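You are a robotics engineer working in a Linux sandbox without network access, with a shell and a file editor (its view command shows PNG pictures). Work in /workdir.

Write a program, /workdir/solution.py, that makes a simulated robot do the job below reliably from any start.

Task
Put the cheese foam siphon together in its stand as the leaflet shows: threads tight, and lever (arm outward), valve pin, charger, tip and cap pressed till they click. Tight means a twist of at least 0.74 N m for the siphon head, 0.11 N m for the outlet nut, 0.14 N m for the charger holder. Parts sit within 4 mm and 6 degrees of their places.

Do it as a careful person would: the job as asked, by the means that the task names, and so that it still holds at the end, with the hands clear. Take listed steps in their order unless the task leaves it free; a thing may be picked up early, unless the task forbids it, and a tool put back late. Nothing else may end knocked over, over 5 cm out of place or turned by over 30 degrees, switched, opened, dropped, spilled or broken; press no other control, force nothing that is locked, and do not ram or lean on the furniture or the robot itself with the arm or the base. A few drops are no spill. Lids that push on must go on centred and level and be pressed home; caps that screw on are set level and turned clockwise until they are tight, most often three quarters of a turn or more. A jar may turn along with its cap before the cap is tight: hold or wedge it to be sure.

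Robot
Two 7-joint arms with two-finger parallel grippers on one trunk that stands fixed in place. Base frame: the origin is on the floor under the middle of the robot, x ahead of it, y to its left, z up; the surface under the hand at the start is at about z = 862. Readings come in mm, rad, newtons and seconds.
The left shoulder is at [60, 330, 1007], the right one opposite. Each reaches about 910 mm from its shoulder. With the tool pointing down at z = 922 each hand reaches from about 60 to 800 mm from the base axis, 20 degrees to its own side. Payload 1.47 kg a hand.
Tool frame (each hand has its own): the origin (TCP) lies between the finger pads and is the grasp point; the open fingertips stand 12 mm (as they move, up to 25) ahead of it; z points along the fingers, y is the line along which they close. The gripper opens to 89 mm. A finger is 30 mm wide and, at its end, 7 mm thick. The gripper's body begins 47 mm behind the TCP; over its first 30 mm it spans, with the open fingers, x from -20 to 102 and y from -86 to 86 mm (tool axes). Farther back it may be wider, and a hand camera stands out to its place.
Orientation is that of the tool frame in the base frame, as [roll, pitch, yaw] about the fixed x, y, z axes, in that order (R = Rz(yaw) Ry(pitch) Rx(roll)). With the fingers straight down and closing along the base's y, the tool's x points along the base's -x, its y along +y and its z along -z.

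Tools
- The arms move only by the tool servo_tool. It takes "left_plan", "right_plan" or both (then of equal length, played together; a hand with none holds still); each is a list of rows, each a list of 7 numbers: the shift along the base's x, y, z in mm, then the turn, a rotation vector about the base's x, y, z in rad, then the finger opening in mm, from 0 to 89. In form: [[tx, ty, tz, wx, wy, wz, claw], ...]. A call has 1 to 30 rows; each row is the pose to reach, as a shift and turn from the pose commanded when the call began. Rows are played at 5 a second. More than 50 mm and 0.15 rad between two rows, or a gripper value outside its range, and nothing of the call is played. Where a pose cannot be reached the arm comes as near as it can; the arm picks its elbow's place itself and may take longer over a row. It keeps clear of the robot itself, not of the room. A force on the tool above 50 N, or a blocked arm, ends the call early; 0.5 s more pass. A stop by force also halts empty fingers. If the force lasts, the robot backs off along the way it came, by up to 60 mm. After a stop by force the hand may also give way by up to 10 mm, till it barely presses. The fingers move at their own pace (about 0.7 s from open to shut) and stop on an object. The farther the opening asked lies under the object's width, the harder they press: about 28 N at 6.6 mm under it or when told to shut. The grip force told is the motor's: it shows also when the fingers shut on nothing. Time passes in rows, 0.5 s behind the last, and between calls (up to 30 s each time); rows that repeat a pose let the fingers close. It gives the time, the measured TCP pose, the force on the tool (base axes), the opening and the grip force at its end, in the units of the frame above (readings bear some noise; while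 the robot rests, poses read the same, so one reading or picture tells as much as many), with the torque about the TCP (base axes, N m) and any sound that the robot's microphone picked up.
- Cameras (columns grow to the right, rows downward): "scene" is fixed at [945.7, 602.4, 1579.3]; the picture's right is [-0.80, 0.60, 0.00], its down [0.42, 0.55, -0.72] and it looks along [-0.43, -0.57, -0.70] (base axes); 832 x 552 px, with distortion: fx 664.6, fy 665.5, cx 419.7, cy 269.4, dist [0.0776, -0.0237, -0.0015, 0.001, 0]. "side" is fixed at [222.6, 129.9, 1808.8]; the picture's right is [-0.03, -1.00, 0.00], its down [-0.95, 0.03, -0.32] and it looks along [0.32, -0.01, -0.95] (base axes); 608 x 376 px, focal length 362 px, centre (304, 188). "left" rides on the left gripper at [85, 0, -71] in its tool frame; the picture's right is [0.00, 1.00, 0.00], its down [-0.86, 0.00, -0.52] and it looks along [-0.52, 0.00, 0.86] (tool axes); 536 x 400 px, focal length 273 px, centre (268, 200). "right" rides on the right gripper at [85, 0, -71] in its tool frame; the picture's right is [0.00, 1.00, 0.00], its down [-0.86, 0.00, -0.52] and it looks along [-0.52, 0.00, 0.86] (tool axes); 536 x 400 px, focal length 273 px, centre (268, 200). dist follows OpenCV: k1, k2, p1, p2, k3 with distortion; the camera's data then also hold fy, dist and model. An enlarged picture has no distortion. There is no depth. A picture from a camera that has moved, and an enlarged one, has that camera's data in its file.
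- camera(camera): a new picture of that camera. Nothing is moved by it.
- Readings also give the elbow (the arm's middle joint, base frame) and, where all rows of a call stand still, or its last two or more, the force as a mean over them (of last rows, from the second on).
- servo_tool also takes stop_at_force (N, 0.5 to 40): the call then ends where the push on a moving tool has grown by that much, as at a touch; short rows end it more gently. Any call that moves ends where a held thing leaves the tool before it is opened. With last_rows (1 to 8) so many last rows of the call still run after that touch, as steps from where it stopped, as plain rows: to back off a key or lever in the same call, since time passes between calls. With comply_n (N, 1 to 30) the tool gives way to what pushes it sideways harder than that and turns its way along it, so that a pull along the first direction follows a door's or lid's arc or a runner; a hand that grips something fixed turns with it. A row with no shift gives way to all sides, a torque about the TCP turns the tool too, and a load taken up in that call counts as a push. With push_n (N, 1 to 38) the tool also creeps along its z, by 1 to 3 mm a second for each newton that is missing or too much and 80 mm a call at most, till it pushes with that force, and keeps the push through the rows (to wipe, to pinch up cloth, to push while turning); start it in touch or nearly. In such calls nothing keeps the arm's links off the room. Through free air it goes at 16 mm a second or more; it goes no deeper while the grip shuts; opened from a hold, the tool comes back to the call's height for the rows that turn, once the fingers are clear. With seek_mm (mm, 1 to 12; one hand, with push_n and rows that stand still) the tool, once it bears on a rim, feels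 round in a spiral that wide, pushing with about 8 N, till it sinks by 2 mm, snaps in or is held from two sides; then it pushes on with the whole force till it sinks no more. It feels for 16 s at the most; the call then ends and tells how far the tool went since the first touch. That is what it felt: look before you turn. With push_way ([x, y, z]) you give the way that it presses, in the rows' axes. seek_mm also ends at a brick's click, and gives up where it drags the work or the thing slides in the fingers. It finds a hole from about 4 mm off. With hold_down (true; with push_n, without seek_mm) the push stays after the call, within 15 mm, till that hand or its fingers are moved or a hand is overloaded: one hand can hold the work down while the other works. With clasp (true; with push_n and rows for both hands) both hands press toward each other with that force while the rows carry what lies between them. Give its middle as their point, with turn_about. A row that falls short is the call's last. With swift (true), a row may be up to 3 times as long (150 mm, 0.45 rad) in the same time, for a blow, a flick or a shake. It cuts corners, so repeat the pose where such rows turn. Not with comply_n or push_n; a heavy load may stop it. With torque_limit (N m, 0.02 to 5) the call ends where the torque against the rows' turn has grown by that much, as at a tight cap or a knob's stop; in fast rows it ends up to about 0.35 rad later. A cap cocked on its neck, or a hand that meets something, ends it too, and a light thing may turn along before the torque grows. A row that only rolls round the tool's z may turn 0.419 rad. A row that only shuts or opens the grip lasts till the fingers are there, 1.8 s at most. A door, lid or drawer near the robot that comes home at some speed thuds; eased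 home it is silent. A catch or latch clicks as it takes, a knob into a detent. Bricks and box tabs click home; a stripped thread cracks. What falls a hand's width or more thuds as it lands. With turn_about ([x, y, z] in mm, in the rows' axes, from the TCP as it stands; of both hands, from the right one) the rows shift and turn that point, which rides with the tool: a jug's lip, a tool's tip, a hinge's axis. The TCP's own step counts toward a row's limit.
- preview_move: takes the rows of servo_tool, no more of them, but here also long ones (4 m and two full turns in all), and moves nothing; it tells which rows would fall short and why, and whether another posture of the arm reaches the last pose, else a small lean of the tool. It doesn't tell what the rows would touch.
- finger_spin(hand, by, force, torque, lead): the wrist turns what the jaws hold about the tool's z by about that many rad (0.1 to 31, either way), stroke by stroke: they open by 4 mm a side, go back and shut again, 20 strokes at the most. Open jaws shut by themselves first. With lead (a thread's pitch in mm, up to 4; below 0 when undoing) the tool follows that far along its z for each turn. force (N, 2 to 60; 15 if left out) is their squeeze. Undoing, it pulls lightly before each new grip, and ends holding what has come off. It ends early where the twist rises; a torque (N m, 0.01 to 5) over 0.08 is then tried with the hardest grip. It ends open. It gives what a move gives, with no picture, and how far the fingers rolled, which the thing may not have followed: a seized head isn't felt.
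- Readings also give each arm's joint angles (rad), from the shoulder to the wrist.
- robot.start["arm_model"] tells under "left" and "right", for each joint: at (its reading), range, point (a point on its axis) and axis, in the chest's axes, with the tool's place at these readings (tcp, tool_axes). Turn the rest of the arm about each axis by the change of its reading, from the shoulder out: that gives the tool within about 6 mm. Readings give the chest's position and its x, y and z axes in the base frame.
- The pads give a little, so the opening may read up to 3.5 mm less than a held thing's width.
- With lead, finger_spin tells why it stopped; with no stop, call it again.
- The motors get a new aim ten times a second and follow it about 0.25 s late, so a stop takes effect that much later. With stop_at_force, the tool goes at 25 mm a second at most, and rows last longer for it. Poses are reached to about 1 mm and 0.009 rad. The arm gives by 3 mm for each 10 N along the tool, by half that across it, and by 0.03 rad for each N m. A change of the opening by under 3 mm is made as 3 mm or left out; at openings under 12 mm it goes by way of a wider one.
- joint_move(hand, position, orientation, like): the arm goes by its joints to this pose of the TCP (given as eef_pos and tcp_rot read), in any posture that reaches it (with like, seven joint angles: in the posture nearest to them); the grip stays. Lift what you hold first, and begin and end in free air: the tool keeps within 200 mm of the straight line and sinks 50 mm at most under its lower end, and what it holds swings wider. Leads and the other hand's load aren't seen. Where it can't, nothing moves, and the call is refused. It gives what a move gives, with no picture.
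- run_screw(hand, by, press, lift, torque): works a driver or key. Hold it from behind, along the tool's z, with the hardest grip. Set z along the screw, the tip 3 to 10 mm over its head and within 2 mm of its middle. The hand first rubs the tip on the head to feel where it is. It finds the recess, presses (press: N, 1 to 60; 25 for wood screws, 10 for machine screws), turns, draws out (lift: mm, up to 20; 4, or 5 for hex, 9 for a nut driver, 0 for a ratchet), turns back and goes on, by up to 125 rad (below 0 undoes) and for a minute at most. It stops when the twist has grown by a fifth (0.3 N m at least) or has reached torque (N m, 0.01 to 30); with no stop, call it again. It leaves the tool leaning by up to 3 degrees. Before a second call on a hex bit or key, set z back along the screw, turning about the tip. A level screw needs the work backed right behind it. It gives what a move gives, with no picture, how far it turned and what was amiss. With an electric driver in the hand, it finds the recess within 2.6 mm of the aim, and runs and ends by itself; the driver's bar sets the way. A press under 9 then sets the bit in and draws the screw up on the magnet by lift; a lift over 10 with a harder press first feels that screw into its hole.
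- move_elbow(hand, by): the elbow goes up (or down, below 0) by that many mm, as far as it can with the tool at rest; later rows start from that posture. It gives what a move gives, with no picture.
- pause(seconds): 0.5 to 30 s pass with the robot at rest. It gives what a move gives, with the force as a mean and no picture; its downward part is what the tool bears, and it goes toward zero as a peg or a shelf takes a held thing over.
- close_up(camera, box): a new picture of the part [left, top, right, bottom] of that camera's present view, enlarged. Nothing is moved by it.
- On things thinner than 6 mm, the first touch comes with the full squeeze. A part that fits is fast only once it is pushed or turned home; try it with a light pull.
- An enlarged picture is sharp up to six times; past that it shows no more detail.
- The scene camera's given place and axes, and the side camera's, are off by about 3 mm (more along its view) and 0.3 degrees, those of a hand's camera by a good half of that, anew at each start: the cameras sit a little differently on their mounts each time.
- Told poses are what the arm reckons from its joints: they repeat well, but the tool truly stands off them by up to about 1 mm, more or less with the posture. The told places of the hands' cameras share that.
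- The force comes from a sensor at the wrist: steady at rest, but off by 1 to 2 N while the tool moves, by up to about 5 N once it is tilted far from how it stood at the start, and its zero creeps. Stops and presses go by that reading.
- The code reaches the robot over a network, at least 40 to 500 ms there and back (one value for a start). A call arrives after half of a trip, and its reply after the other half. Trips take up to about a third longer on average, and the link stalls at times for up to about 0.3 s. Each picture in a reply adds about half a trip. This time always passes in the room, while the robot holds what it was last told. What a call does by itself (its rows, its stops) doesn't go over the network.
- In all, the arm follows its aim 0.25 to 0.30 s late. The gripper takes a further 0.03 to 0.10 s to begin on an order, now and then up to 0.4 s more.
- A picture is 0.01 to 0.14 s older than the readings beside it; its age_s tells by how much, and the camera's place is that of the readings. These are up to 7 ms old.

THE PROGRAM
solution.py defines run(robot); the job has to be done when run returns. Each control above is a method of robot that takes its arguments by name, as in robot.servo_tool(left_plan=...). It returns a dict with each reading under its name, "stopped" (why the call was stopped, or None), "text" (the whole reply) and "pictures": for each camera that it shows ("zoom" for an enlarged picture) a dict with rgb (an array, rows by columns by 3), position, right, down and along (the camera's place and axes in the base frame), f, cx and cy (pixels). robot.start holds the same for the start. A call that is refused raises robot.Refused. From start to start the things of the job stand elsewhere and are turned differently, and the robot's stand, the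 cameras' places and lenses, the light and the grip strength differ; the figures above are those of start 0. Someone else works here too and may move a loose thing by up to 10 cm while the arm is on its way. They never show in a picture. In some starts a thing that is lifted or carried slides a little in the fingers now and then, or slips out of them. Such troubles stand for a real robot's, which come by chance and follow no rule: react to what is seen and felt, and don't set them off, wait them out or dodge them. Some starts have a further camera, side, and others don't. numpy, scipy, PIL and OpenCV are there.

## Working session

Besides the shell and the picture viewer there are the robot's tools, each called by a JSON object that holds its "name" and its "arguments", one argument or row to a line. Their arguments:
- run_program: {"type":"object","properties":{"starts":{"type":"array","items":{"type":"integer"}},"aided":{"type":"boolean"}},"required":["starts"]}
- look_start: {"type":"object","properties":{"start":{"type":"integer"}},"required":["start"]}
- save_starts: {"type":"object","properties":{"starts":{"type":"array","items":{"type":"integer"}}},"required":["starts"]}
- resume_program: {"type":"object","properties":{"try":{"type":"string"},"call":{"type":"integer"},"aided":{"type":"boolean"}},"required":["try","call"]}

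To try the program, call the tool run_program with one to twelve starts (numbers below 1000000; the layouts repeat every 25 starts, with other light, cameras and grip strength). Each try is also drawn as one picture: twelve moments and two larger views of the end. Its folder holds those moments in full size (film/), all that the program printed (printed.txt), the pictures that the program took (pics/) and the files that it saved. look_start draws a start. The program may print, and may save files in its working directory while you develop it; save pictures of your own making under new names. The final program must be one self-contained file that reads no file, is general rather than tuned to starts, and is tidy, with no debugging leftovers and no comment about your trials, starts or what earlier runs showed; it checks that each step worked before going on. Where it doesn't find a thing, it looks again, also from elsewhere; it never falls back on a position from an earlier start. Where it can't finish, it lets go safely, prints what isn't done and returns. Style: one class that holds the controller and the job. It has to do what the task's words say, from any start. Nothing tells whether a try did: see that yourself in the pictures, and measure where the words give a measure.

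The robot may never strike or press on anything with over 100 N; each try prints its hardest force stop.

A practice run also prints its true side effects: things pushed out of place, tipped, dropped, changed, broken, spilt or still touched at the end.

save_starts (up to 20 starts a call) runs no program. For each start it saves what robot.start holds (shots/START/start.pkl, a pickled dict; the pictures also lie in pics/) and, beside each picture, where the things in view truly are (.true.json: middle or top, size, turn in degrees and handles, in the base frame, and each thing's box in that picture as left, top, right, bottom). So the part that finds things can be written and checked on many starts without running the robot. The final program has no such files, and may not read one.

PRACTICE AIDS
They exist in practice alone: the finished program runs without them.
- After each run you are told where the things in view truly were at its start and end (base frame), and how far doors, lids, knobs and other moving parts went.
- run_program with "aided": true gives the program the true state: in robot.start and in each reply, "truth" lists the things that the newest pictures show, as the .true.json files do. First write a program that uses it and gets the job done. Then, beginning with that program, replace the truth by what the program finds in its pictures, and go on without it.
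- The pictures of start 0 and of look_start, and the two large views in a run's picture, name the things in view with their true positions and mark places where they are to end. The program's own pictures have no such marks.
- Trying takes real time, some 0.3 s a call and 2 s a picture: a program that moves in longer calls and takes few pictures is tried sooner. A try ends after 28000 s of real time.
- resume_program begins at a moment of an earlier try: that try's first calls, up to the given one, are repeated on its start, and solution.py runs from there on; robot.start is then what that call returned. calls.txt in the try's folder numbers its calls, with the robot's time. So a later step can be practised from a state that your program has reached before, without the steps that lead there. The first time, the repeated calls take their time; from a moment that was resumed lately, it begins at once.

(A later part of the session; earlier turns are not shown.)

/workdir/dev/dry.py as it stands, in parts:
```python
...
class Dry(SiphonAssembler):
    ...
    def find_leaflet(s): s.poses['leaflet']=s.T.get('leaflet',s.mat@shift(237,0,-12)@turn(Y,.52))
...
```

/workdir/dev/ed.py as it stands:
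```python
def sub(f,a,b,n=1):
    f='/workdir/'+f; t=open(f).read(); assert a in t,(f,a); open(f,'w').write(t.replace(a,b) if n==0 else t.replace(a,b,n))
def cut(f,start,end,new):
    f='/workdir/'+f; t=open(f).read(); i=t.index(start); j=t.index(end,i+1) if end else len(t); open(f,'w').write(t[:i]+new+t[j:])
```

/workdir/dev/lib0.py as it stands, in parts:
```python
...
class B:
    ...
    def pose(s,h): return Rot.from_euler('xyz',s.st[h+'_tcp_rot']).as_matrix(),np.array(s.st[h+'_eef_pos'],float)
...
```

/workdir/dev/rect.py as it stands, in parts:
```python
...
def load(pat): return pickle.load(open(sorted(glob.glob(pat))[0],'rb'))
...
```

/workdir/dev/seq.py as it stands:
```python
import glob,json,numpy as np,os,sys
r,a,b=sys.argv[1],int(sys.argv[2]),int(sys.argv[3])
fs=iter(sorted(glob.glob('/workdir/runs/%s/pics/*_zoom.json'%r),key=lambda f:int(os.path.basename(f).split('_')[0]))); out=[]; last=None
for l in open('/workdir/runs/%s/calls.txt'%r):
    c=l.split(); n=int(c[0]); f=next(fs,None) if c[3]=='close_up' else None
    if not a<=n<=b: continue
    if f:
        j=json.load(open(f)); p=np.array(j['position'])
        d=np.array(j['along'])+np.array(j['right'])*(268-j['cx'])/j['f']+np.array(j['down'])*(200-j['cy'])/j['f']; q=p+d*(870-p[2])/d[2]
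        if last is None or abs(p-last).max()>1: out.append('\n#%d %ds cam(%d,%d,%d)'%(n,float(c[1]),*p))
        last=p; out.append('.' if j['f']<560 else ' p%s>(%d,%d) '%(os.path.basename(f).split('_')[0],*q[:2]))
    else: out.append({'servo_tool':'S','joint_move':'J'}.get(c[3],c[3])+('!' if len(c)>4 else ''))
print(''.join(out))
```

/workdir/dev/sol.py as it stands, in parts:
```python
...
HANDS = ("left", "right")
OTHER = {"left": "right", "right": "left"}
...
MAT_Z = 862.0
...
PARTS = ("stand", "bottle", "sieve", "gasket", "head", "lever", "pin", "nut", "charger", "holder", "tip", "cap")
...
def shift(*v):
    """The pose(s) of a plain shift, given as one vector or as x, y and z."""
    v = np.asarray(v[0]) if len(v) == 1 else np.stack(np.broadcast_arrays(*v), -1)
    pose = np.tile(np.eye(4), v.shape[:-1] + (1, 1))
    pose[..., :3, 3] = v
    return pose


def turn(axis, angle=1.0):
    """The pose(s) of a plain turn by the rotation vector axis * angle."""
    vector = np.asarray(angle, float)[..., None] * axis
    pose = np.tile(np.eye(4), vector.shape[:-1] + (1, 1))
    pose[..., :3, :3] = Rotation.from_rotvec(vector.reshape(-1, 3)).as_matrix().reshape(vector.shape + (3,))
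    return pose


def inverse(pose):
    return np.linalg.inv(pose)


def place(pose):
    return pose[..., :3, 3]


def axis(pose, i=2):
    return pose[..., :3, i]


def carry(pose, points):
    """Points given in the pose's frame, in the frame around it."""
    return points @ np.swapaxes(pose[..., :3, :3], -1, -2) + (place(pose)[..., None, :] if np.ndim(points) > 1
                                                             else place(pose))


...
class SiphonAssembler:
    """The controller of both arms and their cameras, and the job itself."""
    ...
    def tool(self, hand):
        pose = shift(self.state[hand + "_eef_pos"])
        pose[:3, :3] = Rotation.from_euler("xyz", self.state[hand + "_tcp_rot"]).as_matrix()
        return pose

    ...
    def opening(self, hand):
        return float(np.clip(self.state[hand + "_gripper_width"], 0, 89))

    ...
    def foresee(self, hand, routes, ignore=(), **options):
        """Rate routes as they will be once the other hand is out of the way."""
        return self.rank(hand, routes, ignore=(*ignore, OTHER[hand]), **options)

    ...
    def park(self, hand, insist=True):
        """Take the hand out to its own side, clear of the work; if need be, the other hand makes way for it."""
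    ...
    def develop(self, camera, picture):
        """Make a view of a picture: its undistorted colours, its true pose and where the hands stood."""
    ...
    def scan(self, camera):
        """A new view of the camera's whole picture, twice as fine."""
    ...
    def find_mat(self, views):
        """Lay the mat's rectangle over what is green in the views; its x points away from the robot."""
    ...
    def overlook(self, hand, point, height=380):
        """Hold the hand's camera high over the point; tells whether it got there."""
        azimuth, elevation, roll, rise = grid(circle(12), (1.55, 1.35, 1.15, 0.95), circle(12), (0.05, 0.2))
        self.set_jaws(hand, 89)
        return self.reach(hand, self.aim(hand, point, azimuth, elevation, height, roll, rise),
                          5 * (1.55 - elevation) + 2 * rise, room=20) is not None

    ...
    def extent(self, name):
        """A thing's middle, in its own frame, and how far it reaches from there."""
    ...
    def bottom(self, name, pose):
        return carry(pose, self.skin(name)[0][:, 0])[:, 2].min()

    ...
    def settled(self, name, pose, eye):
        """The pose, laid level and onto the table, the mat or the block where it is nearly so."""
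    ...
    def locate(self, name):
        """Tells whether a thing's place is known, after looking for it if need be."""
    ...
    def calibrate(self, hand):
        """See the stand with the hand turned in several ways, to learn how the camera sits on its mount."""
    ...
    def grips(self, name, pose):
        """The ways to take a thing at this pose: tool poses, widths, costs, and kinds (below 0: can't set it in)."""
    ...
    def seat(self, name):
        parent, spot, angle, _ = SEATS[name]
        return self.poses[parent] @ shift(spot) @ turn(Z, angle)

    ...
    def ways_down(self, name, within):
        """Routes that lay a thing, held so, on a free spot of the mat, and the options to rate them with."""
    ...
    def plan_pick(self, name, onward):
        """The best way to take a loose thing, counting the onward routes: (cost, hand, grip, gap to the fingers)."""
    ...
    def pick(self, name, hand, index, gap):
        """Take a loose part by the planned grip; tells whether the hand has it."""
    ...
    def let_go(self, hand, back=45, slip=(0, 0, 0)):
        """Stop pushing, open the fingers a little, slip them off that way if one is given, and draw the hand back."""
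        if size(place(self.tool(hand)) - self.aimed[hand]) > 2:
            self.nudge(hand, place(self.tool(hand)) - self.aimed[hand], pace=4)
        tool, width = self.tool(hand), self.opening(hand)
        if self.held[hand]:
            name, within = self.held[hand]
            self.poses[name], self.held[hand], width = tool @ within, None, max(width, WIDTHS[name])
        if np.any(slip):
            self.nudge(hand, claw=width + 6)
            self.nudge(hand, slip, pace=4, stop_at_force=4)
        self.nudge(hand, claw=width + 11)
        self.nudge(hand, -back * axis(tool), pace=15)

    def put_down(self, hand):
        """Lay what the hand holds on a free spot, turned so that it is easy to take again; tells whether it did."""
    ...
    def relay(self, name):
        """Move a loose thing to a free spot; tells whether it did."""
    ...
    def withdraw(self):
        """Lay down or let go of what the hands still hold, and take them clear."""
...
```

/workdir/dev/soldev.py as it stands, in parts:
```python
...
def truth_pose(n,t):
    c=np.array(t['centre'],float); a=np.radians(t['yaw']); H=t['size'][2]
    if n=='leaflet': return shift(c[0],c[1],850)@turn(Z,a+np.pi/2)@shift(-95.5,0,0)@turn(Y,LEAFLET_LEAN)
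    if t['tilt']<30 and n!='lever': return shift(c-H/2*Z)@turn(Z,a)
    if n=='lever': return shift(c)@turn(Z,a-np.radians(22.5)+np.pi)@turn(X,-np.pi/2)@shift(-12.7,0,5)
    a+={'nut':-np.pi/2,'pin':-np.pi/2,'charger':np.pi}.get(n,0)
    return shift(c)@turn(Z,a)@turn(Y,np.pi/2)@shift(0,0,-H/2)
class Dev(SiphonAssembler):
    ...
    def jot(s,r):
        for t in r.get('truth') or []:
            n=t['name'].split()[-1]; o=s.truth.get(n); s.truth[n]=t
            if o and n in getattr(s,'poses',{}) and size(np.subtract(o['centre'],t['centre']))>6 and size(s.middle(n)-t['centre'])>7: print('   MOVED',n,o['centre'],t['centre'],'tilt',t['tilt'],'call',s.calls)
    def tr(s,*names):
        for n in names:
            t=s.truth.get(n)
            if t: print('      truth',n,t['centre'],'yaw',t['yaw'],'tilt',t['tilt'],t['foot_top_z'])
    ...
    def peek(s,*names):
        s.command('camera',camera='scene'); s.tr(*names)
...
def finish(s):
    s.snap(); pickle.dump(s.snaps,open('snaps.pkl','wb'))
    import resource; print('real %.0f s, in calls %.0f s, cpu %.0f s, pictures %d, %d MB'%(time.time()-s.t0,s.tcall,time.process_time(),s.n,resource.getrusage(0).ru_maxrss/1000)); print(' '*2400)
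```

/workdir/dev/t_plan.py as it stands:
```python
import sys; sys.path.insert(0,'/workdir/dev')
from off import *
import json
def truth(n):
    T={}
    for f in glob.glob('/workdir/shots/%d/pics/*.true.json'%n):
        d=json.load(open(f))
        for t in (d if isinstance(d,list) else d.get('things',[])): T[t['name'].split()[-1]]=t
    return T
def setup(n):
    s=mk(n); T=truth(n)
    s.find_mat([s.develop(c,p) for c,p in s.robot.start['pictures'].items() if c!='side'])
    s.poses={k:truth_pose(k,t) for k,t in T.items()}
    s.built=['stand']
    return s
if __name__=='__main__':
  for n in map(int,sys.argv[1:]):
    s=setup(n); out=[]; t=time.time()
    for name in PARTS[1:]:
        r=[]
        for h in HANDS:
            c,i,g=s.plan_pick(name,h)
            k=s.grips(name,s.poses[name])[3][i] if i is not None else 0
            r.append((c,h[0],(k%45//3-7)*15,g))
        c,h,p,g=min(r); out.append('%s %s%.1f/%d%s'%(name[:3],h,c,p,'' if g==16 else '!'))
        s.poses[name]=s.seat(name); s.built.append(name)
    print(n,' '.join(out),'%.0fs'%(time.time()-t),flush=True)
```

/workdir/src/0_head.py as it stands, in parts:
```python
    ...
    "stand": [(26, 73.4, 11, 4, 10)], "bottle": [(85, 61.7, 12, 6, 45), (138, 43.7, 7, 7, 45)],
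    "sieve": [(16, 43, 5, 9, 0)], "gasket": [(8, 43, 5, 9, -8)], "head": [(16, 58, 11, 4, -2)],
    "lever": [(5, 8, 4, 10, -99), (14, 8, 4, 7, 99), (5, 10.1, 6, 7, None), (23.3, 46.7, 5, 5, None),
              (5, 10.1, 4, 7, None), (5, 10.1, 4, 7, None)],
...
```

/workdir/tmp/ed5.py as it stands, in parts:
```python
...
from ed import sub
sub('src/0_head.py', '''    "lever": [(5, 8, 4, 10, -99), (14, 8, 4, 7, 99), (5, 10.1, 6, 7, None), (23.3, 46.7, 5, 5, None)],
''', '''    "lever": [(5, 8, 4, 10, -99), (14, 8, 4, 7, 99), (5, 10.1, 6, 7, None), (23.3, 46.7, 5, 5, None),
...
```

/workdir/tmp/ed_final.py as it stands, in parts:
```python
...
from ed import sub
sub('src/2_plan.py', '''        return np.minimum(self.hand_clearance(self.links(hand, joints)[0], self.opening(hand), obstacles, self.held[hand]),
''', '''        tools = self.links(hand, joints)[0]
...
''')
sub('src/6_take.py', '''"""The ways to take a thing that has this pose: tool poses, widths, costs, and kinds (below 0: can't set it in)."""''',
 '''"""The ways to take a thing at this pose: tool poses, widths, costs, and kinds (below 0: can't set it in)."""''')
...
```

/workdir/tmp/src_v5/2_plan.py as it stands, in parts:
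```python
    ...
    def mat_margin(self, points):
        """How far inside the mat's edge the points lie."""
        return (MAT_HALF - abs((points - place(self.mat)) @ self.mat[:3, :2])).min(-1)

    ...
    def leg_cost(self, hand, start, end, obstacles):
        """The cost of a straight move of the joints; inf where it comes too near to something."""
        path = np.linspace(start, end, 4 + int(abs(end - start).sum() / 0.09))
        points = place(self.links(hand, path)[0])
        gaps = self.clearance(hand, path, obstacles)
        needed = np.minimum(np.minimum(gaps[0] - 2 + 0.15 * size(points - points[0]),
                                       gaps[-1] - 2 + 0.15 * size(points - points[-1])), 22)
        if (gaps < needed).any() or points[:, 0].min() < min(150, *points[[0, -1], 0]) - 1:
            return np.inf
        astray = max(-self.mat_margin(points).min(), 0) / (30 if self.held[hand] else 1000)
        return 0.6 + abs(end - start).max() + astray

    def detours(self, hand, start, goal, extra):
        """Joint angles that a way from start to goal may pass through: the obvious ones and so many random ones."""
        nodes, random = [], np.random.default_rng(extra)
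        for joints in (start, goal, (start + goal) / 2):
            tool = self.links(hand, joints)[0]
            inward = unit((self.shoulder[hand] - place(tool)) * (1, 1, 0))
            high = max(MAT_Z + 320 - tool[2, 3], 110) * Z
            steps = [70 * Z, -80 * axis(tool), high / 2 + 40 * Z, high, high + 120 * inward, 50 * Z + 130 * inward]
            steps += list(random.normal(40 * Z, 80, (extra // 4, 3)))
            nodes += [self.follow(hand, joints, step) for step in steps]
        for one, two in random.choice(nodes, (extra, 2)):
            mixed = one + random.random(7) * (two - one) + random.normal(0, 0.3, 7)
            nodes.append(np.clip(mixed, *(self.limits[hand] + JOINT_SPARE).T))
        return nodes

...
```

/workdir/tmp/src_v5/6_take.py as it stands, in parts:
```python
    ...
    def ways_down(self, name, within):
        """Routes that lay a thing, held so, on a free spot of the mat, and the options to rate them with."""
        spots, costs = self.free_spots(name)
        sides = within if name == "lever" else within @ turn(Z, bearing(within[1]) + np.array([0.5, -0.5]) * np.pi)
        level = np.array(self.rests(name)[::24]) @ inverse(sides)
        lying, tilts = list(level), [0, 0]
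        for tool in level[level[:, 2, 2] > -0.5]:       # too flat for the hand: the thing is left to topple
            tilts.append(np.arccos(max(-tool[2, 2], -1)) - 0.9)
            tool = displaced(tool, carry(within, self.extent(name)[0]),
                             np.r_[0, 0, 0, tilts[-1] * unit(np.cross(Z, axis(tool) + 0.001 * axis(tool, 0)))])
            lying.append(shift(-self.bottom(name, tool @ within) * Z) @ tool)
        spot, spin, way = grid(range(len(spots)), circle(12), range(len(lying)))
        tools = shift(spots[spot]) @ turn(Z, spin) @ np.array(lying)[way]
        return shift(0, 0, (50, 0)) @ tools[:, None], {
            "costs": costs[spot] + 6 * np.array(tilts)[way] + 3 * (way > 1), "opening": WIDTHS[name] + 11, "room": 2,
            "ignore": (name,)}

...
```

```bash
cd /workdir; cat > tmp/e.py <<'E'
import sys; sys.path.insert(0,'dev')
from ed import sub
sub('src/2_plan.py','''        """The cost of a straight move of the joints; inf where it comes too near to something."""''',
'''        """The cost of a straight move of the joints, higher for a load near the mat's edge; inf if it is not clear."""''')
sub('src/2_plan.py','''        astray = max(-self.mat_margin(points).min(), 0) / (30 if self.held[hand] else 1000)
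        return 0.6 + abs(end - start).max() + astray
''','''        margins = self.mat_margin(points)
        risk = np.mean(np.maximum(100 - margins, 0) ** 2) / 1200 if self.held[hand] else 0
        return 0.6 + abs(end - start).max() + risk * (0.3 + abs(end - start).max()) + max(-margins.min(), 0) / 1000
''')
sub('src/2_plan.py','''            steps += list(random.normal(40 * Z, 80, (extra // 4, 3)))
''','''            if self.held[hand]:
                ahead = (20 - carry(inverse(self.mat), place(tool))[0]) * axis(self.mat, 0)
                steps += [ahead + 30 * Z, ahead + high / 2 + 40 * Z]
            steps += list(random.normal(40 * Z, 80, (extra // 4, 3)))
''')
E
python3 tmp/e.py; dev/mk; export OMP_NUM_THREADS=1 OPENBLAS_NUM_THREADS=1; time (echo 8 9 10 13 11 7 | xargs -n1 -P2 python3 dev/expo.py 2>&1 | tee tmp/expo_b.txt | tail -20)
```

```text
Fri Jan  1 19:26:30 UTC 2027
8 site 60 T 42.2 <0 0.0 <40 0.7 <80 11.7 <120 21.8 z 169 {'cap': 54, 'bot': 59, 'sie': 44, 'gas': 59, 'hea': 59, 'lev': 38, 'pin': 55, 'nut': 37, 'tip': 55} c 518 
9 site 120 T 34.3 <0 0.0 <40 0.4 <80 8.0 <120 20.7 z 170 {'nut': 54, 'pin': 44, 'hol': 38} c 483 
13 site 164 T 37.9 <0 0.0 <40 1.6 <80 7.5 <120 13.7 z 200 {'lev': 2, 'cha': 39, 'tip': 41} c 445 
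10 site 168 T 45.1 <0 0.0 <40 1.8 <80 8.2 <120 19.3 z 217 {'gas': 57, 'nut': 27, 'tip': 11, 'cap': 33} c 490 
7 site 79 T 34.5 <0 0.0 <40 0.0 <80 4.4 <120 13.3 z 173 {'lev': 59} c 454 
11 site 160 T 37.5 <0 0.0 <40 0.1 <80 2.3 <120 12.4 z 191 {'bot': 41, 'sie': 36, 'gas': 44} c 514 
real	4m43.272s
user	8m39.873s
sys	0m15.544s
```

```bash
cd /workdir
python3 - <<'E'
import pickle
st=pickle.load(open('/workdir/shots/14/start.pkl','rb'))
import numpy as np
def plain(v):
    if isinstance(v,dict): return {k:plain(x) for k,x in v.items()}
    if isinstance(v,(list,tuple,np.ndarray)): return [plain(x) for x in v]
    return v.item() if hasattr(v,'item') else v
open('/workdir/dev/e11.py','w').write('ARM=%r\n'%plain(st['arm_model'])+'''
def rebuild(robot,built):
    st=dict(robot.start); st['arm_model']=ARM; rs={c:robot.camera(camera=c) for c in ('scene',*HANDS)}
    st.update(rs['right']); st['pictures']={c:r['pictures'][c] for c,r in rs.items()}
    class R:
        start=st; Refused=robot.Refused
        def __getattr__(s,k): return getattr(robot,k)
    s=Dev(R()); s.calls=robot_calls+3
    for r in rs.values(): s.jot(r)
    s.claw={h:s.opening(h) for h in HANDS}
    s.find_mat([s.develop(c,s.lenses[c]) for c in ('scene',*HANDS)])
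    for n,t in s.truth.items():
        if n in (*PARTS,'block','leaflet'): s.poses[n]=truth_pose(n,t)
    s.tr(*s.truth)
    s.built=list(built); s.done=list(built); s.site=place(s.poses['stand'])
    for h in HANDS:
        s.park(OTHER[h]); s.overlook(h,carry(s.mat,np.array([0,165*np.sign(s.shoulder[h][1]),0]))); s.scan(h)
    for h in HANDS:
        s.park(OTHER[h]); s.calibrate(h)
    for n in built[1:]: s.poses[n]=s.seat(n)
    return s
robot_calls=185
def run(robot):
    s=rebuild(robot,PARTS[:3])
    try:
        s.lost['gasket']=shift(*place(s.poses.pop('gasket'))[:2],MAT_Z)
        s.done+=itertools.takewhile(s.install,('gasket',)); s.withdraw(); print(s.done); s.peek(*PARTS)
    except Exception: traceback.print_exc(file=sys.stdout)
    finish(s)
''')
E
dev/mk e11
```

```text
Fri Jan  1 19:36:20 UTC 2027
```

{"name": "resume_program", "arguments": {
  "try": "041_start239",
  "call": 185,
  "aided": true
}}

```text
start 239: the program ran to its end; ended at 501 s after 97 calls; force stops 0; side effects: none; picture: runs/043_start239/film.png
truly, at the start (base frame, mm): siphon stand middle [575.0, 4.0, 881.0], turned 158.0 degrees; siphon bottle middle [708.0, 97.0, 934.0], turned 14.0 degrees; neck sieve middle [475.0, 110.0, 871.0], turned 63.0 degrees; head gasket middle [685.0, 216.0, 867.0], turned 152.0 degrees; siphon head middle [789.0, 159.0, 884.0], turned 62.0 degrees; siphon lever middle [455.0, -190.0, 870.0], turned 143.0 degrees; brass valve pin middle [540.0, 201.0, 866.0], turned 4.0 degrees; outlet nut middle [378.0, -38.0, 873.0], turned -112.0 degrees; gas charger middle [467.0, -103.0, 871.0], turned 166.0 degrees; charger holder middle [484.0, -300.0, 875.0], turned 36.0 degrees; foam tip middle [385.0, 60.0, 871.0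], turned 162.0 degrees; tip cap middle [610.0, -113.0, 871.0], turned -54.0 degrees; small drying block middle [484.0, -208.0, 878.0], turned -134.0 degrees
truly, at the end (base frame, mm): siphon stand middle [481.0, -25.0, 881.0], turned 158.0 degrees; siphon bottle middle [481.0, -27.0, 942.0], turned 42.0 degrees; neck sieve middle [481.0, -26.0, 1010.0], turned 47.0 degrees; head gasket middle [480.0, -27.0, 1018.0], turned 124.0 degrees; siphon head middle [789.0, 159.0, 884.0], turned 62.0 degrees; siphon lever middle [455.0, -190.0, 870.0], turned 143.0 degrees; brass valve pin middle [540.0, 201.0, 866.0], turned 4.0 degrees; outlet nut middle [378.0, -38.0, 873.0], turned -112.0 degrees; gas charger middle [467.0, -103.0, 871.0], turned 166.0 degrees; charger holder middle [484.0, -300.0, 875.0], turned 36.0 degrees; foam tip middle [385.0, 60.0, 871.0], turned 162.0 degrees; tip cap middle [610.0, -113.0, 871.0], turned -54.0 degrees; small drying block middle [484.0, -208.0, 878.0], turned -134.0 degrees
, 871.0] yaw -54.0 tilt 0 [862.0, 880.0]
real 125 s, in calls 113 s, cpu 13 s, pictures 20, 226 MB
```

```bash
cd /workdir; grep -v '^#' runs/043_start239/printed.txt | cut -c1-220 | sed -n 14,70p; grep '^#' runs/043_start239/printed.txt | grep -E 'pick|put_down|let_go|lower' | cut -c1-200
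```

```text
   seen stand v6 worth 0.74 score 0.49 shown 0.77 [481.8 -25.3 881.2] err [ 0.8 -0.3  0.2] tilt 0/0
   seen stand v7 worth 0.64 score 0.44 shown 0.79 [481.7 -23.4 881.5] err [0.7 1.6 0.5] tilt 0/0
   seen stand v8 worth 0.83 score 0.52 shown 0.62 [482.2 -24.3 881.5] err [1.2 0.7 0.5] tilt 0/0
   seen stand v9 worth 0.74 score 0.49 shown 0.79 [481.9 -23.6 882. ] err [0.9 1.4 1. ] tilt 1/0
  > calibrate left None FAILED [-0.63  0.13  0.27]
   seen stand v10 worth 0.83 score 0.56 shown 0.58 [482.6 -23.2 877.8] err [ 1.6  1.8 -3.2] tilt 0/0
   seen stand v11 worth 0.74 score 0.52 shown 0.57 [481.2 -22.1 878.8] err [ 0.2  2.9 -2.2] tilt 0/0
   seen stand v12 worth 0.76 score 0.50 shown 0.69 [480.4 -23.9 879.2] err [-0.6  1.1 -1.8] tilt 0/0
   seen stand v13 worth 0.72 score 0.48 shown 0.77 [482.8 -24.  879.4] err [ 1.8  1.  -1.6] tilt 0/0
  > calibrate right None FAILED [ 0.52 -1.01 -1.92]
===== gasket call 242 real 67
   seen gasket v14 worth 1.09 score 0.78 shown 1.00 [686.7 219.7 868.6] err [1.7 1.7 1.6] tilt 0/0
  > examine gasket True  
  > plan_pick gasket (np.float64(0.4644621237666678), 'left', np.int64(4135), 16)  
   seen gasket v15 worth 1.13 score 0.81 shown 1.00 [687.  219.5 868. ] err [2.  1.5 1. ] tilt 0/0
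  > pick gasket True  
  > fetch gasket left  
   measure gasket [16, 17, 18] score 0.51 part moved [ 0.83 -0.07  0.85] [ 0. -0. -0.] siphon moved [-0.22 -1.26  0.86] [-0.] offset [ -1.33  -0.87 -17.74] [-0. -0.  0.] err [0.7 0.9 0.4] tilt 0/0 err [1.3 1.  0.6] tilt 
  > line_up gasket True  
  > lower gasket True  
      truth gasket [480.0, -25.0, 1023.0] yaw 125.0 tilt 0 [1017.0, 1028.0]
  > set_in gasket True  
   measure gasket [19, 20] score 0.60 part moved [-0.42 -0.36  0.21] [0. 0. 0.] siphon moved [ 0.17 -0.34 -0.17] [0.] offset [ 0.58  0.01 -0.38] [-0. -0.  0.] err [0.9 1.6 0.8] tilt 0/0 err [0.5 0.7 0.4] tilt 0/0 [0.66 0
  > sits gasket True  
      truth gasket [480.0, -27.0, 1018.0] yaw 124.0 tilt 0 [1013.0, 1023.0]
  > install gasket True  
['stand', 'bottle', 'sieve', 'gasket']
      truth stand [481.0, -25.0, 881.0] yaw 158.0 tilt 0 [862.0, 900.0]
      truth bottle [481.0, -27.0, 942.0] yaw 42.0 tilt 0 [870.0, 1015.0]
      truth sieve [481.0, -26.0, 1010.0] yaw 47.0 tilt 0 [1001.0, 1019.0]
      truth gasket [480.0, -27.0, 1018.0] yaw 124.0 tilt 0 [1013.0, 1023.0]
      truth head [789.0, 159.0, 884.0] yaw 62.0 tilt 0 [862.0, 906.0]
      truth lever [455.0, -190.0, 870.0] yaw 143.0 tilt 111 [854.0, 887.0]
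      truth pin [540.0, 201.0, 866.0] yaw 4.0 tilt 90 [862.0, 870.0]
      truth nut [378.0, -38.0, 873.0] yaw -112.0 tilt 90 [862.0, 884.0]
      truth charger [467.0, -103.0, 871.0] yaw 166.0 tilt 90 [862.0, 880.0]
      truth holder [484.0, -300.0, 875.0] yaw 36.0 tilt 90 [862.0, 889.0]
      truth tip [385.0, 60.0, 871.0] yaw 162.0 tilt 90 [862.0, 881.0]
      truth cap [610.0, -113.0, 871.0] yaw -54.0 tilt 0 [862.0, 880.0]
real 125 s, in calls 113 s, cpu 13 s, pictures 20, 226 MB
                                                                                                                                                                                                                            
#249 t452 set_jaws<pick l 0,0,0 r0.00 c59 -> 650,236.1,997.4 F -0.4,-0.4,-0.6 M 0.04,-0.07,0.04 w58.9 g0 (1s)
#250 t454 pick<fetch l jm [687. 220. 944.] q [ 0.2  0.6  0.   1.3 -0.   1.3 -0.7] 
#252 t456 pick<fetch l -0.5,0.6,-30.2 r0.01 c59 stop=6 -> 686.5,220,912.8 F 0,-0.9,-1 M 0.16,0,0.01 w58.9 g0 (1s)
#253 t458 pick<fetch l 0.1,-0.2,-21.2 r0.00 c59 stop=6 -> 686.5,219.9,892.4 F 0.6,-0.9,-0.9 M 0.13,0.08,0.01 w58.9 g0 (1s)
#254 t459 pick<fetch l 0.1,-0.1,-3.8 r0.01 c59 stop=6 -> 686.6,219.6,888.7 F 0,-0.6,-0.6 M 0.1,0,0.01 w58.9 g0 (1s)
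#255 t460 pick<fetch l 0,0,0 r0.00 c28 -> 686.8,219.4,889.7 F 1,-0.7,1.7 M 0.11,0.03,0.02 w29.6 g4 (1s)
#256 t462 pick<fetch l 0,0,60 r0.00 c28 -> 686.3,219.6,948.1 F 0.4,-0.8,-1.3 M 0.13,0.06,0.01 w29.2 g3 (2s)
#268 t480 steer<lower l 0.2,0.5,0 r0.00 c28 stop=5 -> 480.7,-24.5,1049.8 F -0.1,-1.1,-1.1 M 0.18,-0.02,0.01 w29.2 g3 (1s)
#269 t482 lower<set_in l 0,0,-5.8 r0.00 c28 stop=4 -> 480.4,-24.9,1045.3 F -0.4,-1,0.5 M 0.17,-0.05,0.02 w29.2 g3 (2s)
#271 t484 let_go<set_in l 0,0,0 r0.00 c54 -> 480.4,-24.5,1043.7 F -0.2,-1.3,-1 M 0.2,-0.01,0.01 w53.8 g0 (3s)
#272 t485 let_go<set_in l 0.3,0.1,45 r0.00 c54 -> 480.4,-24.2,1088.7 F 0.3,-1.3,-1.4 M 0.21,0.05,0 w53.8 g0 (2s)
```

```bash
cd /workdir; python3 dev/seq.py 041_start239 150 262 | cut -c1-170; cat runs/041_start239/printed.txt; head -20 runs/042_start239/printed.txt | cut -c1-250; cat dev/t239.py; grep -n gasket runs/043_start239/printed.txt | head -3
```

```text
SJJ
#153 306s cam(511,-186,1079) p182>(393,477) JJ
#156 310s cam(387,-100,1150) p185>(596,76) SSSSSJJJJ
#166 328s cam(596,-66,1137) p196>(351,25) JJJJ
#171 336s cam(408,-156,1101) p202>(596,169) JJSJJ
#177 347s cam(770,204,1014) p208>(690,220) SSSSSSSSJ
#187 363s cam(691,217,1099) p219>(688,220) J
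#189 365s cam(663,131,1242)....JJ
#195 370s cam(437,-115,1242)....
#199 372s cam(664,131,1241) p231>(678,197)  p232>(678,199) JJJ
#204 377s cam(684,198,1094) p237>(680,200) SJ
#207 382s cam(737,136,1014) p240>(681,197) SSSSSSSSJ
#217 396s cam(685,193,1100) p251>(682,196) J
#219 398s cam(662,128,1240)....JJ
#225 402s cam(437,-115,1243)....
#229 404s cam(662,128,1240) p263>(729,122)  p264>(729,122) JJJ
#234 411s cam(735,117,1094) p268>(732,122) SJJ
#238 417s cam(783,124,1033) p273>(731,123) SSSSSJJS
#247 431s cam(549,-37,1151) p282>(397,-3) JJ
#250 437s cam(452,-189,1082) p285>(569,485) J
#252 440s cam(566,-169,1082) p288>(219,429) SSSSSJJJ
#261 453s cam(596,-64,1145) p297>(345,26) J
The gasket has slipped from the fingers.
The gasket has slipped from the fingers.
The head is tight at 0.82 N m.
The head is tight at 1.05 N m.
The head is tight at 1.02 N m.
The head is tight at 1.01 N m.
The head is tight at 0.96 N m.
The head is tight at 1.02 N m.
Not fitted: head, lever, pin, nut, charger, holder, tip, cap
['clock: 355.2', 'left_eef_pos: [685.8, 217.1, 888.6]', 'left_tcp_rot: [3.14, -0.002, -0.178]', 'left_contact_force: [0.5, -0.9, -0.1]', 'left_mean force: [-0.03, -0.76, 0.0]', 'left_ft_torque: [0.14, 0.04, 0.0]', 'left_gripper_width: 29.2', 'left_gr
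[([685.0, 218.0, 867.0], [43.0, 43.0, 10.0], 0, [862.0, 872.0])]
[685.9, 217.1, 898.4] 26.9 4.2 None []
[([685.0, 217.0, 877.0], [43.0, 43.0, 10.0], 0, [872.0, 882.0])]
[685.3, 217.5, 907.9] 26.9 4.4 None []
[([685.0, 217.0, 887.0], [43.0, 43.0, 10.0], 0, [882.0, 892.0])]
[685.4, 217.4, 918.1] 29.6 7.2 None []
[([683.0, 211.0, 874.0], [43.0, 43.0, 10.0], 53, [852.0, 897.0])]
[685.3, 217.3, 920.4] 28.1 0.0 stopped in row 1 (left hand): the held thing left the tool; the commanded pose is now the measured one []
[([686.0, 219.0, 867.0], [43.0, 43.0, 10.0], 0, [862.0, 872.0])]
[684.9, 217.5, 929.7] 28.1 0.1 None []
[([686.0, 219.0, 867.0], [43.0, 43.0, 10.0], 0, [862.0, 872.0])]
[685.6, 217.5, 939.5] 28.1 0.0 None []
[([686.0, 219.0, 867.0], [43.0, 43.0, 10.0], 0, [862.0, 872.0])]
import sys,json; sys.path.insert(0,'/workdir/dev')
from off import *
def pic(R,n):
    f=glob.glob('/workdir/runs/%s/pics/%03d_*.json'%(R,n))[0]; j=json.load(open(f)); j['rgb']=cv2.imread(f[:-4]+'png')[:,:,::-1].copy()
    for k in('position','right','down','along'): j[k]=np.array(j[k],float)
    return j
def setup(n):
    s=mk(n); s.mat=pickle.load(open('/workdir/tmp/mats.pkl','rb'))[n%25]; return s
def view(s,R,n):
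    v=s.develop('scene',pic(R,n)); v['hands']={}; return v
if __name__=='__main__':
    s=setup(239); R='041_start239'; s.mat_colour['scene']=np.median(view(s,R,251)['rgb'].reshape(-1,3),0).astype(np.float32); ims=[]
    flip=shift(10*Z)@turn(X,np.pi)
    for n,p in ((208,(685,216,862)),(237,(680,198,862)),(240,(680,198,862)),(268,(731,122,862)),(273,(731,122,862)),(297,(480,-24,1013)),(299,(480,-24,1013))):
        v=view(s,R,n); out=[]
        for f in (np.eye(4),flip):
            g=s.best_fit(v,'gasket',[shift(p)@shift(0,0,dz)@f for dz in((0,6) if n>290 else (0,))]); out.append('worth %.2f score %.2f z %.1f'%(g['worth'],g['score'],s.middle('gasket',g['pose'])[2]))
            ims.append(draw(s,v,[('gasket',g['pose'],(0,255,0))],out[-1]))
        print(n,'el %.0f'%np.degrees(np.arcsin(unit(place(v['pose'])-p)[2])),*out,sep=' | ')
    sheet(ims,4,W=330)
4:      truth gasket [685.0, 218.0, 867.0] yaw 155.0 tilt 0 [862.0, 872.0]
62:===== gasket call 242 real 67
68:   seen gasket v14 worth 1.09 score 0.78 shown 1.00 [686.7 219.7 868.6] err [1.7 1.7 1.6] tilt 0/0
```

```bash
cd /workdir; python3 - <<'E'
s=open('dev/e11.py').read()
s=s[:s.index('def run(robot):')]+'''
def flipped(s,name,pose):
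    m=s.extent(name)[0]; p=pose@shift(m)@turn(X,np.pi)@shift(-m); return p
def overturn(s,name):
    for _ in range(4):
        s.right_way=lambda g: flipped(s,name,g['pose']) if g['name']==name and g['pose'][2,2]>0.9 else g['pose']
        s.poses[name]=s.settled(name,flipped(s,name,truth_pose(name,s.truth[name])),np.array([500,0,2000.]))
        _,hand,index,gap=s.plan_pick(name,s.ways_down)
        s.look_again=lambda *a: True
        ok=hand and s.pick(name,hand,index,gap); del s.look_again
        s.hunt=lambda *a: True
        if ok: s.put_down(hand)
        del s.hunt,s.right_way
        if hand: s.park(hand)
        s.peek(name); s.poses.pop(name,None)
        if s.truth[name]['tilt']>60: return
def run(robot):
    s=rebuild(robot,PARTS[:3])
    try:
        overturn(s,'gasket'); print('=========== overturned')
        s.done+=itertools.takewhile(s.install,('gasket',)); s.peek('gasket')
        overturn(s,'cap'); print('=========== overturned')
        s.locate('cap'); s.relay('cap'); s.peek('cap'); s.locate('cap'); print(s.poses['cap'])
        s.withdraw(); print(s.done); s.peek(*PARTS)
    except Exception: traceback.print_exc(file=sys.stdout)
    finish(s)
'''
open('dev/e11.py','w').write(s)
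E
dev/mk e11
```

```text
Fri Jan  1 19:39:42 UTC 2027
```

{"name": "resume_program", "arguments": {
  "try": "041_start239",
  "call": 185,
  "aided": true
}}

```text
start 239: the program crashed; ended at 520 s after 114 calls; force stops 0; side effects: none; picture: runs/044_start239/film.png
truly, at the start (base frame, mm): siphon stand middle [575.0, 4.0, 881.0], turned 158.0 degrees; siphon bottle middle [708.0, 97.0, 934.0], turned 14.0 degrees; neck sieve middle [475.0, 110.0, 871.0], turned 63.0 degrees; head gasket middle [685.0, 216.0, 867.0], turned 152.0 degrees; siphon head middle [789.0, 159.0, 884.0], turned 62.0 degrees; siphon lever middle [455.0, -190.0, 870.0], turned 143.0 degrees; brass valve pin middle [540.0, 201.0, 866.0], turned 4.0 degrees; outlet nut middle [378.0, -38.0, 873.0], turned -112.0 degrees; gas charger middle [467.0, -103.0, 871.0], turned 166.0 degrees; charger holder middle [484.0, -300.0, 875.0], turned 36.0 degrees; foam tip middle [385.0, 60.0, 871.0], turned 162.0 degrees; tip cap middle [610.0, -113.0, 871.0], turned -54.0 degrees; small drying block middle [484.0, -208.0, 878.0], turned -134.0 degrees
truly, at the end (base frame, mm): siphon stand middle [481.0, -25.0, 881.0], turned 158.0 degrees; siphon bottle middle [481.0, -26.0, 942.0], turned 42.0 degrees; neck sieve middle [480.0, -26.0, 1010.0], turned 46.0 degrees; head gasket middle [481.0, -27.0, 1018.0], turned 122.0 degrees; siphon head middle [789.0, 159.0, 884.0], turned 62.0 degrees; siphon lever middle [455.0, -190.0, 870.0], turned 143.0 degrees; brass valve pin middle [540.0, 201.0, 866.0], turned 4.0 degrees; outlet nut middle [378.0, -38.0, 873.0], turned -112.0 degrees; gas charger middle [467.0, -103.0, 871.0], turned 166.0 degrees; charger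 holder middle [484.0, -300.0, 875.0], turned 36.0 degrees; foam tip middle [385.0, 60.0, 871.0], turned 162.0 degrees; tip cap middle [610.0, -113.0, 871.0], turned -54.0 degrees; small drying block middle [484.0, -208.0, 878.0], turned -134.0 degrees; leaflet middle [828.0, -265.0, 983.0], turned -118.0 degrees
      truth gasket [481.0, -27.0, 1018.0] yaw 122.0 tilt 0 [1013.0, 1023.0]
  > install gasket True  
      truth gasket [481.0, -27.0, 1018.0] yaw 122.0 tilt 0 [1013.0, 1023.0]
  > plan_pick cap (np.float64(18.42086072258945), 'left', np.int64(146), 16)  
Traceback (most recent call last):
  File "solution.py", line 2255, in run
    overturn(s,'cap'); print('=========== overturned')
    ~~~~~~~~^^^^^^^^^
  File "solution.py", line 2243, in overturn
    ok=hand and s.pick(name,hand,index,gap); del s.look_again
                ~~~~~~^^^^^^^^^^^^^^^^^^^^^
  File "solution.py", line 2199, in wrapper
    try: r=getattr(SiphonAssembler,_m)(s,*a)
           ~~~~~~~~~~~~~~~~~~~~~~~~~~~^^^^^^
  File "solution.py", line 1442, in pick
    self.park(OTHER[hand])
    ~~~~~~~~~^^^^^^^^^^^^^
  File "solution.py", line 662, in park
    if self.reach(hand, tools, abs(angle - 0.5 * side), load=self.held[hand]) is None and insist:
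       ~~~~~~~~~~^^^^^^^^^^^^^^^^^^^^^^^^^^^^^^^^^^^^^^^^^^^^^^^^^^^^^^^^^^^^
  File "solution.py", line 644, in reach
    arrived = all(self.swing(hand, joints) for joints in path)
  File "solution.py", line 644, in <genexpr>
    arrived = all(self.swing(hand, joints) for joints in path)
                  ~~~~~~~~~~^^^^^^^^^^^^^^
  File "solution.py", line 625, in swing
    return self.swing(hand, between) and self.swing(hand, joints)
           ~~~~~~~~~~^^^^^^^^^^^^^^^
  File "solution.py", line 627, in swing
    reply = self.command("joint_move", hand=hand, position=points[-1].tolist(), like=joints.tolist(),
  File "solution.py", line 2151, in command
    s.snap(); t=time.time(); s.calls+=1
    ~~~~~~^^
  File "solution.py", line 2131, in snap
    s.snaps[s.calls]=pickle.dumps(d)
                     ~~~~~~~~~~~~^^^
AttributeError: Can't get local object 'overturn.<locals>.<lambda>'
Traceback (most recent call last):
  File "solution.py", line 2259, in run
    finish(s)
    ~~~~~~^^^
  File "solution.py", line 2209, in finish
    s.snap(); pickle.dump(s.snaps,open('snaps.pkl','wb'))
    ~~~~~~^^
  File "solution.py", line 2131, in snap
    s.snaps[s.calls]=pickle.dumps(d)
                     ~~~~~~~~~~~~^^^
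AttributeError: Can't get local object 'overturn.<locals>.<lambda>'
```

```bash
cd /workdir; R=$(ls -d runs/*_start239 | tail -1); echo $R; grep -v '^#' $R/printed.txt | cut -c1-170 | sed -n '24,110p'
```

```text
runs/044_start239
  > plan_pick gasket (inf, None, None, None)  
      truth gasket [685.0, 218.0, 867.0] yaw 155.0 tilt 0 [862.0, 872.0]
  > plan_pick gasket (inf, None, None, None)  
      truth gasket [685.0, 218.0, 867.0] yaw 155.0 tilt 0 [862.0, 872.0]
  > plan_pick gasket (inf, None, None, None)  
      truth gasket [685.0, 218.0, 867.0] yaw 155.0 tilt 0 [862.0, 872.0]
  > plan_pick gasket (inf, None, None, None)  
      truth gasket [685.0, 218.0, 867.0] yaw 155.0 tilt 0 [862.0, 872.0]
=========== overturned
===== gasket call 245 real 62
   NOT seen gasket v16 worth 1.08 score 0.78 shown 1.00 [686.7 219.6 868.1] err [1.7 1.6 1.1] tilt 0/0
   seen gasket v17 worth 1.12 score 0.81 shown 1.00 [687.1 219.5 868.8] err [2.1 1.5 1.8] tilt 0/0
  > examine gasket True  
   seen gasket v17 worth 1.12 score 0.81 shown 1.00 [687.1 219.5 868.8] err [2.1 1.5 1.8] tilt 0/0
  > hunt  True  
  > plan_pick gasket (np.float64(0.4655652184458027), 'left', np.int64(4135), 16)  
   seen gasket v18 worth 1.13 score 0.81 shown 1.00 [686.8 219.  868. ] err [1.8 1.  1. ] tilt 0/0
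  > pick gasket True  
  > fetch gasket left  
   measure gasket [19, 20, 21] score 0.47 part moved [0.69 0.1  1.06] [0.01 0.01 0.  ] siphon moved [-0.09 -1.76  1.03] [-0.] offset [ -0.77  -2.01 -18.5 ] [-0.01 -0.01  
  > line_up gasket True  
  > lower gasket True  
      truth gasket [481.0, -26.0, 1023.0] yaw 121.0 tilt 1 [1017.0, 1028.0]
  > set_in gasket True  
   measure gasket [22, 23] score 0.56 part moved [ 0.15 -0.04 -0.23] [ 0. -0. -0.] siphon moved [-0.4   0.17 -0.46] [-0.] offset [-0.54  0.17 -0.23] [-0.  0.  0.] err [0.
  > sits gasket True  
      truth gasket [481.0, -27.0, 1018.0] yaw 122.0 tilt 0 [1013.0, 1023.0]
  > install gasket True  
      truth gasket [481.0, -27.0, 1018.0] yaw 122.0 tilt 0 [1013.0, 1023.0]
  > plan_pick cap (np.float64(18.42086072258945), 'left', np.int64(146), 16)  
Traceback (most recent call last):
  File "solution.py", line 2255, in run
    overturn(s,'cap'); print('=========== overturned')
    ~~~~~~~~^^^^^^^^^
  File "solution.py", line 2243, in overturn
    ok=hand and s.pick(name,hand,index,gap); del s.look_again
                ~~~~~~^^^^^^^^^^^^^^^^^^^^^
  File "solution.py", line 2199, in wrapper
    try: r=getattr(SiphonAssembler,_m)(s,*a)
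           ~~~~~~~~~~~~~~~~~~~~~~~~~~~^^^^^^
  File "solution.py", line 1442, in pick
    self.park(OTHER[hand])
    ~~~~~~~~~^^^^^^^^^^^^^
  File "solution.py", line 662, in park
    if self.reach(hand, tools, abs(angle - 0.5 * side), load=self.held[hand]) is None and insist:
       ~~~~~~~~~~^^^^^^^^^^^^^^^^^^^^^^^^^^^^^^^^^^^^^^^^^^^^^^^^^^^^^^^^^^^^
  File "solution.py", line 644, in reach
    arrived = all(self.swing(hand, joints) for joints in path)
  File "solution.py", line 644, in <genexpr>
    arrived = all(self.swing(hand, joints) for joints in path)
                  ~~~~~~~~~~^^^^^^^^^^^^^^
  File "solution.py", line 625, in swing
    return self.swing(hand, between) and self.swing(hand, joints)
           ~~~~~~~~~~^^^^^^^^^^^^^^^
  File "solution.py", line 627, in swing
    reply = self.command("joint_move", hand=hand, position=points[-1].tolist(), like=joints.tolist(),
  File "solution.py", line 2151, in command
    s.snap(); t=time.time(); s.calls+=1
    ~~~~~~^^
  File "solution.py", line 2131, in snap
    s.snaps[s.calls]=pickle.dumps(d)
                     ~~~~~~~~~~~~^^^
AttributeError: Can't get local object 'overturn.<locals>.<lambda>'
Traceback (most recent call last):
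  File "solution.py", line 2259, in run
    finish(s)
    ~~~~~~^^^
  File "solution.py", line 2209, in finish
    s.snap(); pickle.dump(s.snaps,open('snaps.pkl','wb'))
    ~~~~~~^^
  File "solution.py", line 2131, in snap
    s.snaps[s.calls]=pickle.dumps(d)
                     ~~~~~~~~~~~~^^^
AttributeError: Can't get local object 'overturn.<locals>.<lambda>'
```

```bash
cd /workdir; dev/mk; cat > dev/t_odd.py <<'E'
import sys; sys.path.insert(0,'/workdir/dev')
from dry import *
s=Dry(14); s.find_mat(0); s.find_leaflet(); s.site=np.array([481,-25,862.]); s.poses['stand']=shift(s.site); s.built=['stand']
s.poses['bottle']=s.seat('bottle'); s.built.append('bottle')
for h in HANDS: s.park(h)
cases=[(n,t) for n,ts in dict(gasket=(1,),sieve=(1,0.55),cap=(1,0.5),head=(1,0.5),nut=(0,),tip=(0,),holder=(0,1),bottle=()).items() for t in ts if len(sys.argv)<2 or n in sys.argv]
for n,t in cases:
  for spot in ((680,200),(420,-170)):
    p=shift(*spot,0)@turn(Y,t*np.pi); s.poses[n]=p=shift((MAT_Z-s.bottom(n,p))*Z)@p
    t0=time.time(); c,h,i,gap=SiphonAssembler.plan_pick(s,n,s.ways_down); tools,w,cs,k=s.grips(n,p); o=''
    if h:
        within=inverse(tools[i])@p; r,opt=s.ways_down(n,within); b=s.foresee(h,r,**opt)[0]; e=r[b[1],-1]
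        kk=abs(k[i])-1
        o='handle %d pitch %d side %d | release lean %.0f, part tilt %.0f, z %.0f'%(kk//120,(kk%120//5-11)*15,kk%5-2,np.degrees(np.arccos(-e[2,2])),np.degrees(np.arccos(np.clip((e@within)[2,2],-1,1))),e[2,3]-MAT_Z)
    print(n,t,spot,'usable',np.isfinite(cs).sum(),'cost %.1f'%c,h,o,'%.0fs'%(time.time()-t0),flush=True); del s.poses[n]
E
OMP_NUM_THREADS=1 python3 dev/t_odd.py
```

```text
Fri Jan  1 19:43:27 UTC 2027
gasket 1 (680, 200) usable 180 cost inf None  1s
gasket 1 (420, -170) usable 180 cost inf None  1s
sieve 1 (680, 200) usable 180 cost inf None  1s
sieve 1 (420, -170) usable 180 cost inf None  1s
sieve 0.55 (680, 200) usable 1074 cost 9.6 left handle 0 pitch -105 side 0 | release lean 52, part tilt 53, z 33 5s
sieve 0.55 (420, -170) usable 1074 cost 2.0 right handle 0 pitch -60 side 0 | release lean 60, part tilt 0, z 25 6s
cap 1 (680, 200) usable 1800 cost inf None  2s
cap 1 (420, -170) usable 1800 cost 18.1 left handle 0 pitch -165 side 0 | release lean 52, part tilt 113, z 24 3s
cap 0.5 (680, 200) usable 320 cost 8.7 left handle 0 pitch -90 side 1 | release lean 52, part tilt 38, z 31 3s
cap 0.5 (420, -170) usable 320 cost 7.8 right handle 0 pitch -75 side 0 | release lean 52, part tilt 23, z 26 8s
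head 1 (680, 200) usable 4392 cost 14.4 left handle 0 pitch -150 side 0 | release lean 52, part tilt 98, z 37 5s
head 1 (420, -170) usable 4392 cost 14.3 right handle 0 pitch -150 side 0 | release lean 52, part tilt 98, z 37 5s
head 0.5 (680, 200) usable 1556 cost 8.1 left handle 0 pitch -90 side 0 | release lean 52, part tilt 38, z 37 4s
head 0.5 (420, -170) usable 1556 cost 1.7 right handle 0 pitch -60 side 1 | release lean 60, part tilt 0, z 25 6s
nut 0 (680, 200) usable 4392 cost 2.4 left handle 0 pitch 30 side 0 | release lean 60, part tilt 90, z 20 3s
nut 0 (420, -170) usable 4392 cost 2.4 right handle 0 pitch 30 side 0 | release lean 60, part tilt 90, z 20 3s
tip 0 (680, 200) usable 2664 cost 4.4 right handle 0 pitch -60 side 1 | release lean 30, part tilt 90, z 23 3s
tip 0 (420, -170) usable 2664 cost 7.9 left handle 0 pitch 15 side 0 | release lean 52, part tilt 67, z 25 3s
holder 0 (680, 200) usable 9072 cost 1.9 left handle 0 pitch 45 side 0 | release lean 45, part tilt 90, z 25 5s
holder 0 (420, -170) usable 9072 cost 1.8 right handle 0 pitch 45 side 0 | release lean 45, part tilt 90, z 25 5s
holder 1 (680, 200) usable 8424 cost 2.0 left handle 1 pitch -135 side 0 | release lean 45, part tilt 90, z 25 5s
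holder 1 (420, -170) usable 8424 cost 1.9 right handle 1 pitch -135 side 0 | release lean 45, part tilt 90, z 25 5s
```

```bash
cd /workdir; cat > tmp/e.py <<'E'
import sys; sys.path.insert(0,'dev')
from ed import sub
sub('src/0_head.py','''    "sieve": [(16, 43, 5, 9, 0)], "gasket": [(8, 43, 5, 9, -8)], "head": [(16, 58, 11, 4, -2)],
''','''    "sieve": [(16, 43, 5, 9, 0), (12, 43, 8, 12, 99)], "gasket": [(8, 43, 5, 9, -8), (4, 43, 8, 12, 99)],
    "head": [(16, 58, 11, 4, -2)],
''')
sub('src/6_take.py','''            tilts.append(np.arccos(max(-tool[2, 2], -1)) - 0.9)
''','''            lean = np.arccos(max(-tool[2, 2], -1))
            tilts.append(np.clip(1.2, lean - 1.3, lean - 0.9))
''')
E
python3 tmp/e.py; dev/mk;  OMP_NUM_THREADS=1 python3 dev/t_odd.py gasket sieve cap head
```

```text
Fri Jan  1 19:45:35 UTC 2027
gasket 1 (680, 200) usable 2340 cost inf None  3s
gasket 1 (420, -170) usable 2340 cost inf None  4s
sieve 1 (680, 200) usable 2340 cost inf None  3s
sieve 1 (420, -170) usable 2340 cost inf None  4s
sieve 0.55 (680, 200) usable 2210 cost 9.6 left handle 0 pitch -105 side 0 | release lean 52, part tilt 53, z 33 6s
sieve 0.55 (420, -170) usable 2210 cost 2.0 right handle 0 pitch -60 side 0 | release lean 60, part tilt 0, z 25 7s
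cap 1 (680, 200) usable 1800 cost inf None  2s
cap 1 (420, -170) usable 1800 cost inf None  3s
cap 0.5 (680, 200) usable 320 cost 8.7 left handle 0 pitch -90 side 1 | release lean 52, part tilt 38, z 31 4s
cap 0.5 (420, -170) usable 320 cost 7.8 right handle 0 pitch -75 side 0 | release lean 52, part tilt 23, z 26 8s
head 1 (680, 200) usable 4392 cost 14.3 left handle 0 pitch -150 side 0 | release lean 74, part tilt 76, z 35 5s
head 1 (420, -170) usable 4392 cost 14.5 left handle 0 pitch -150 side 0 | release lean 74, part tilt 76, z 35 5s
head 0.5 (680, 200) usable 1556 cost 8.1 left handle 0 pitch -90 side 0 | release lean 52, part tilt 38, z 37 4s
head 0.5 (420, -170) usable 1556 cost 1.7 right handle 0 pitch -60 side 1 | release lean 60, part tilt 0, z 25 6s
```

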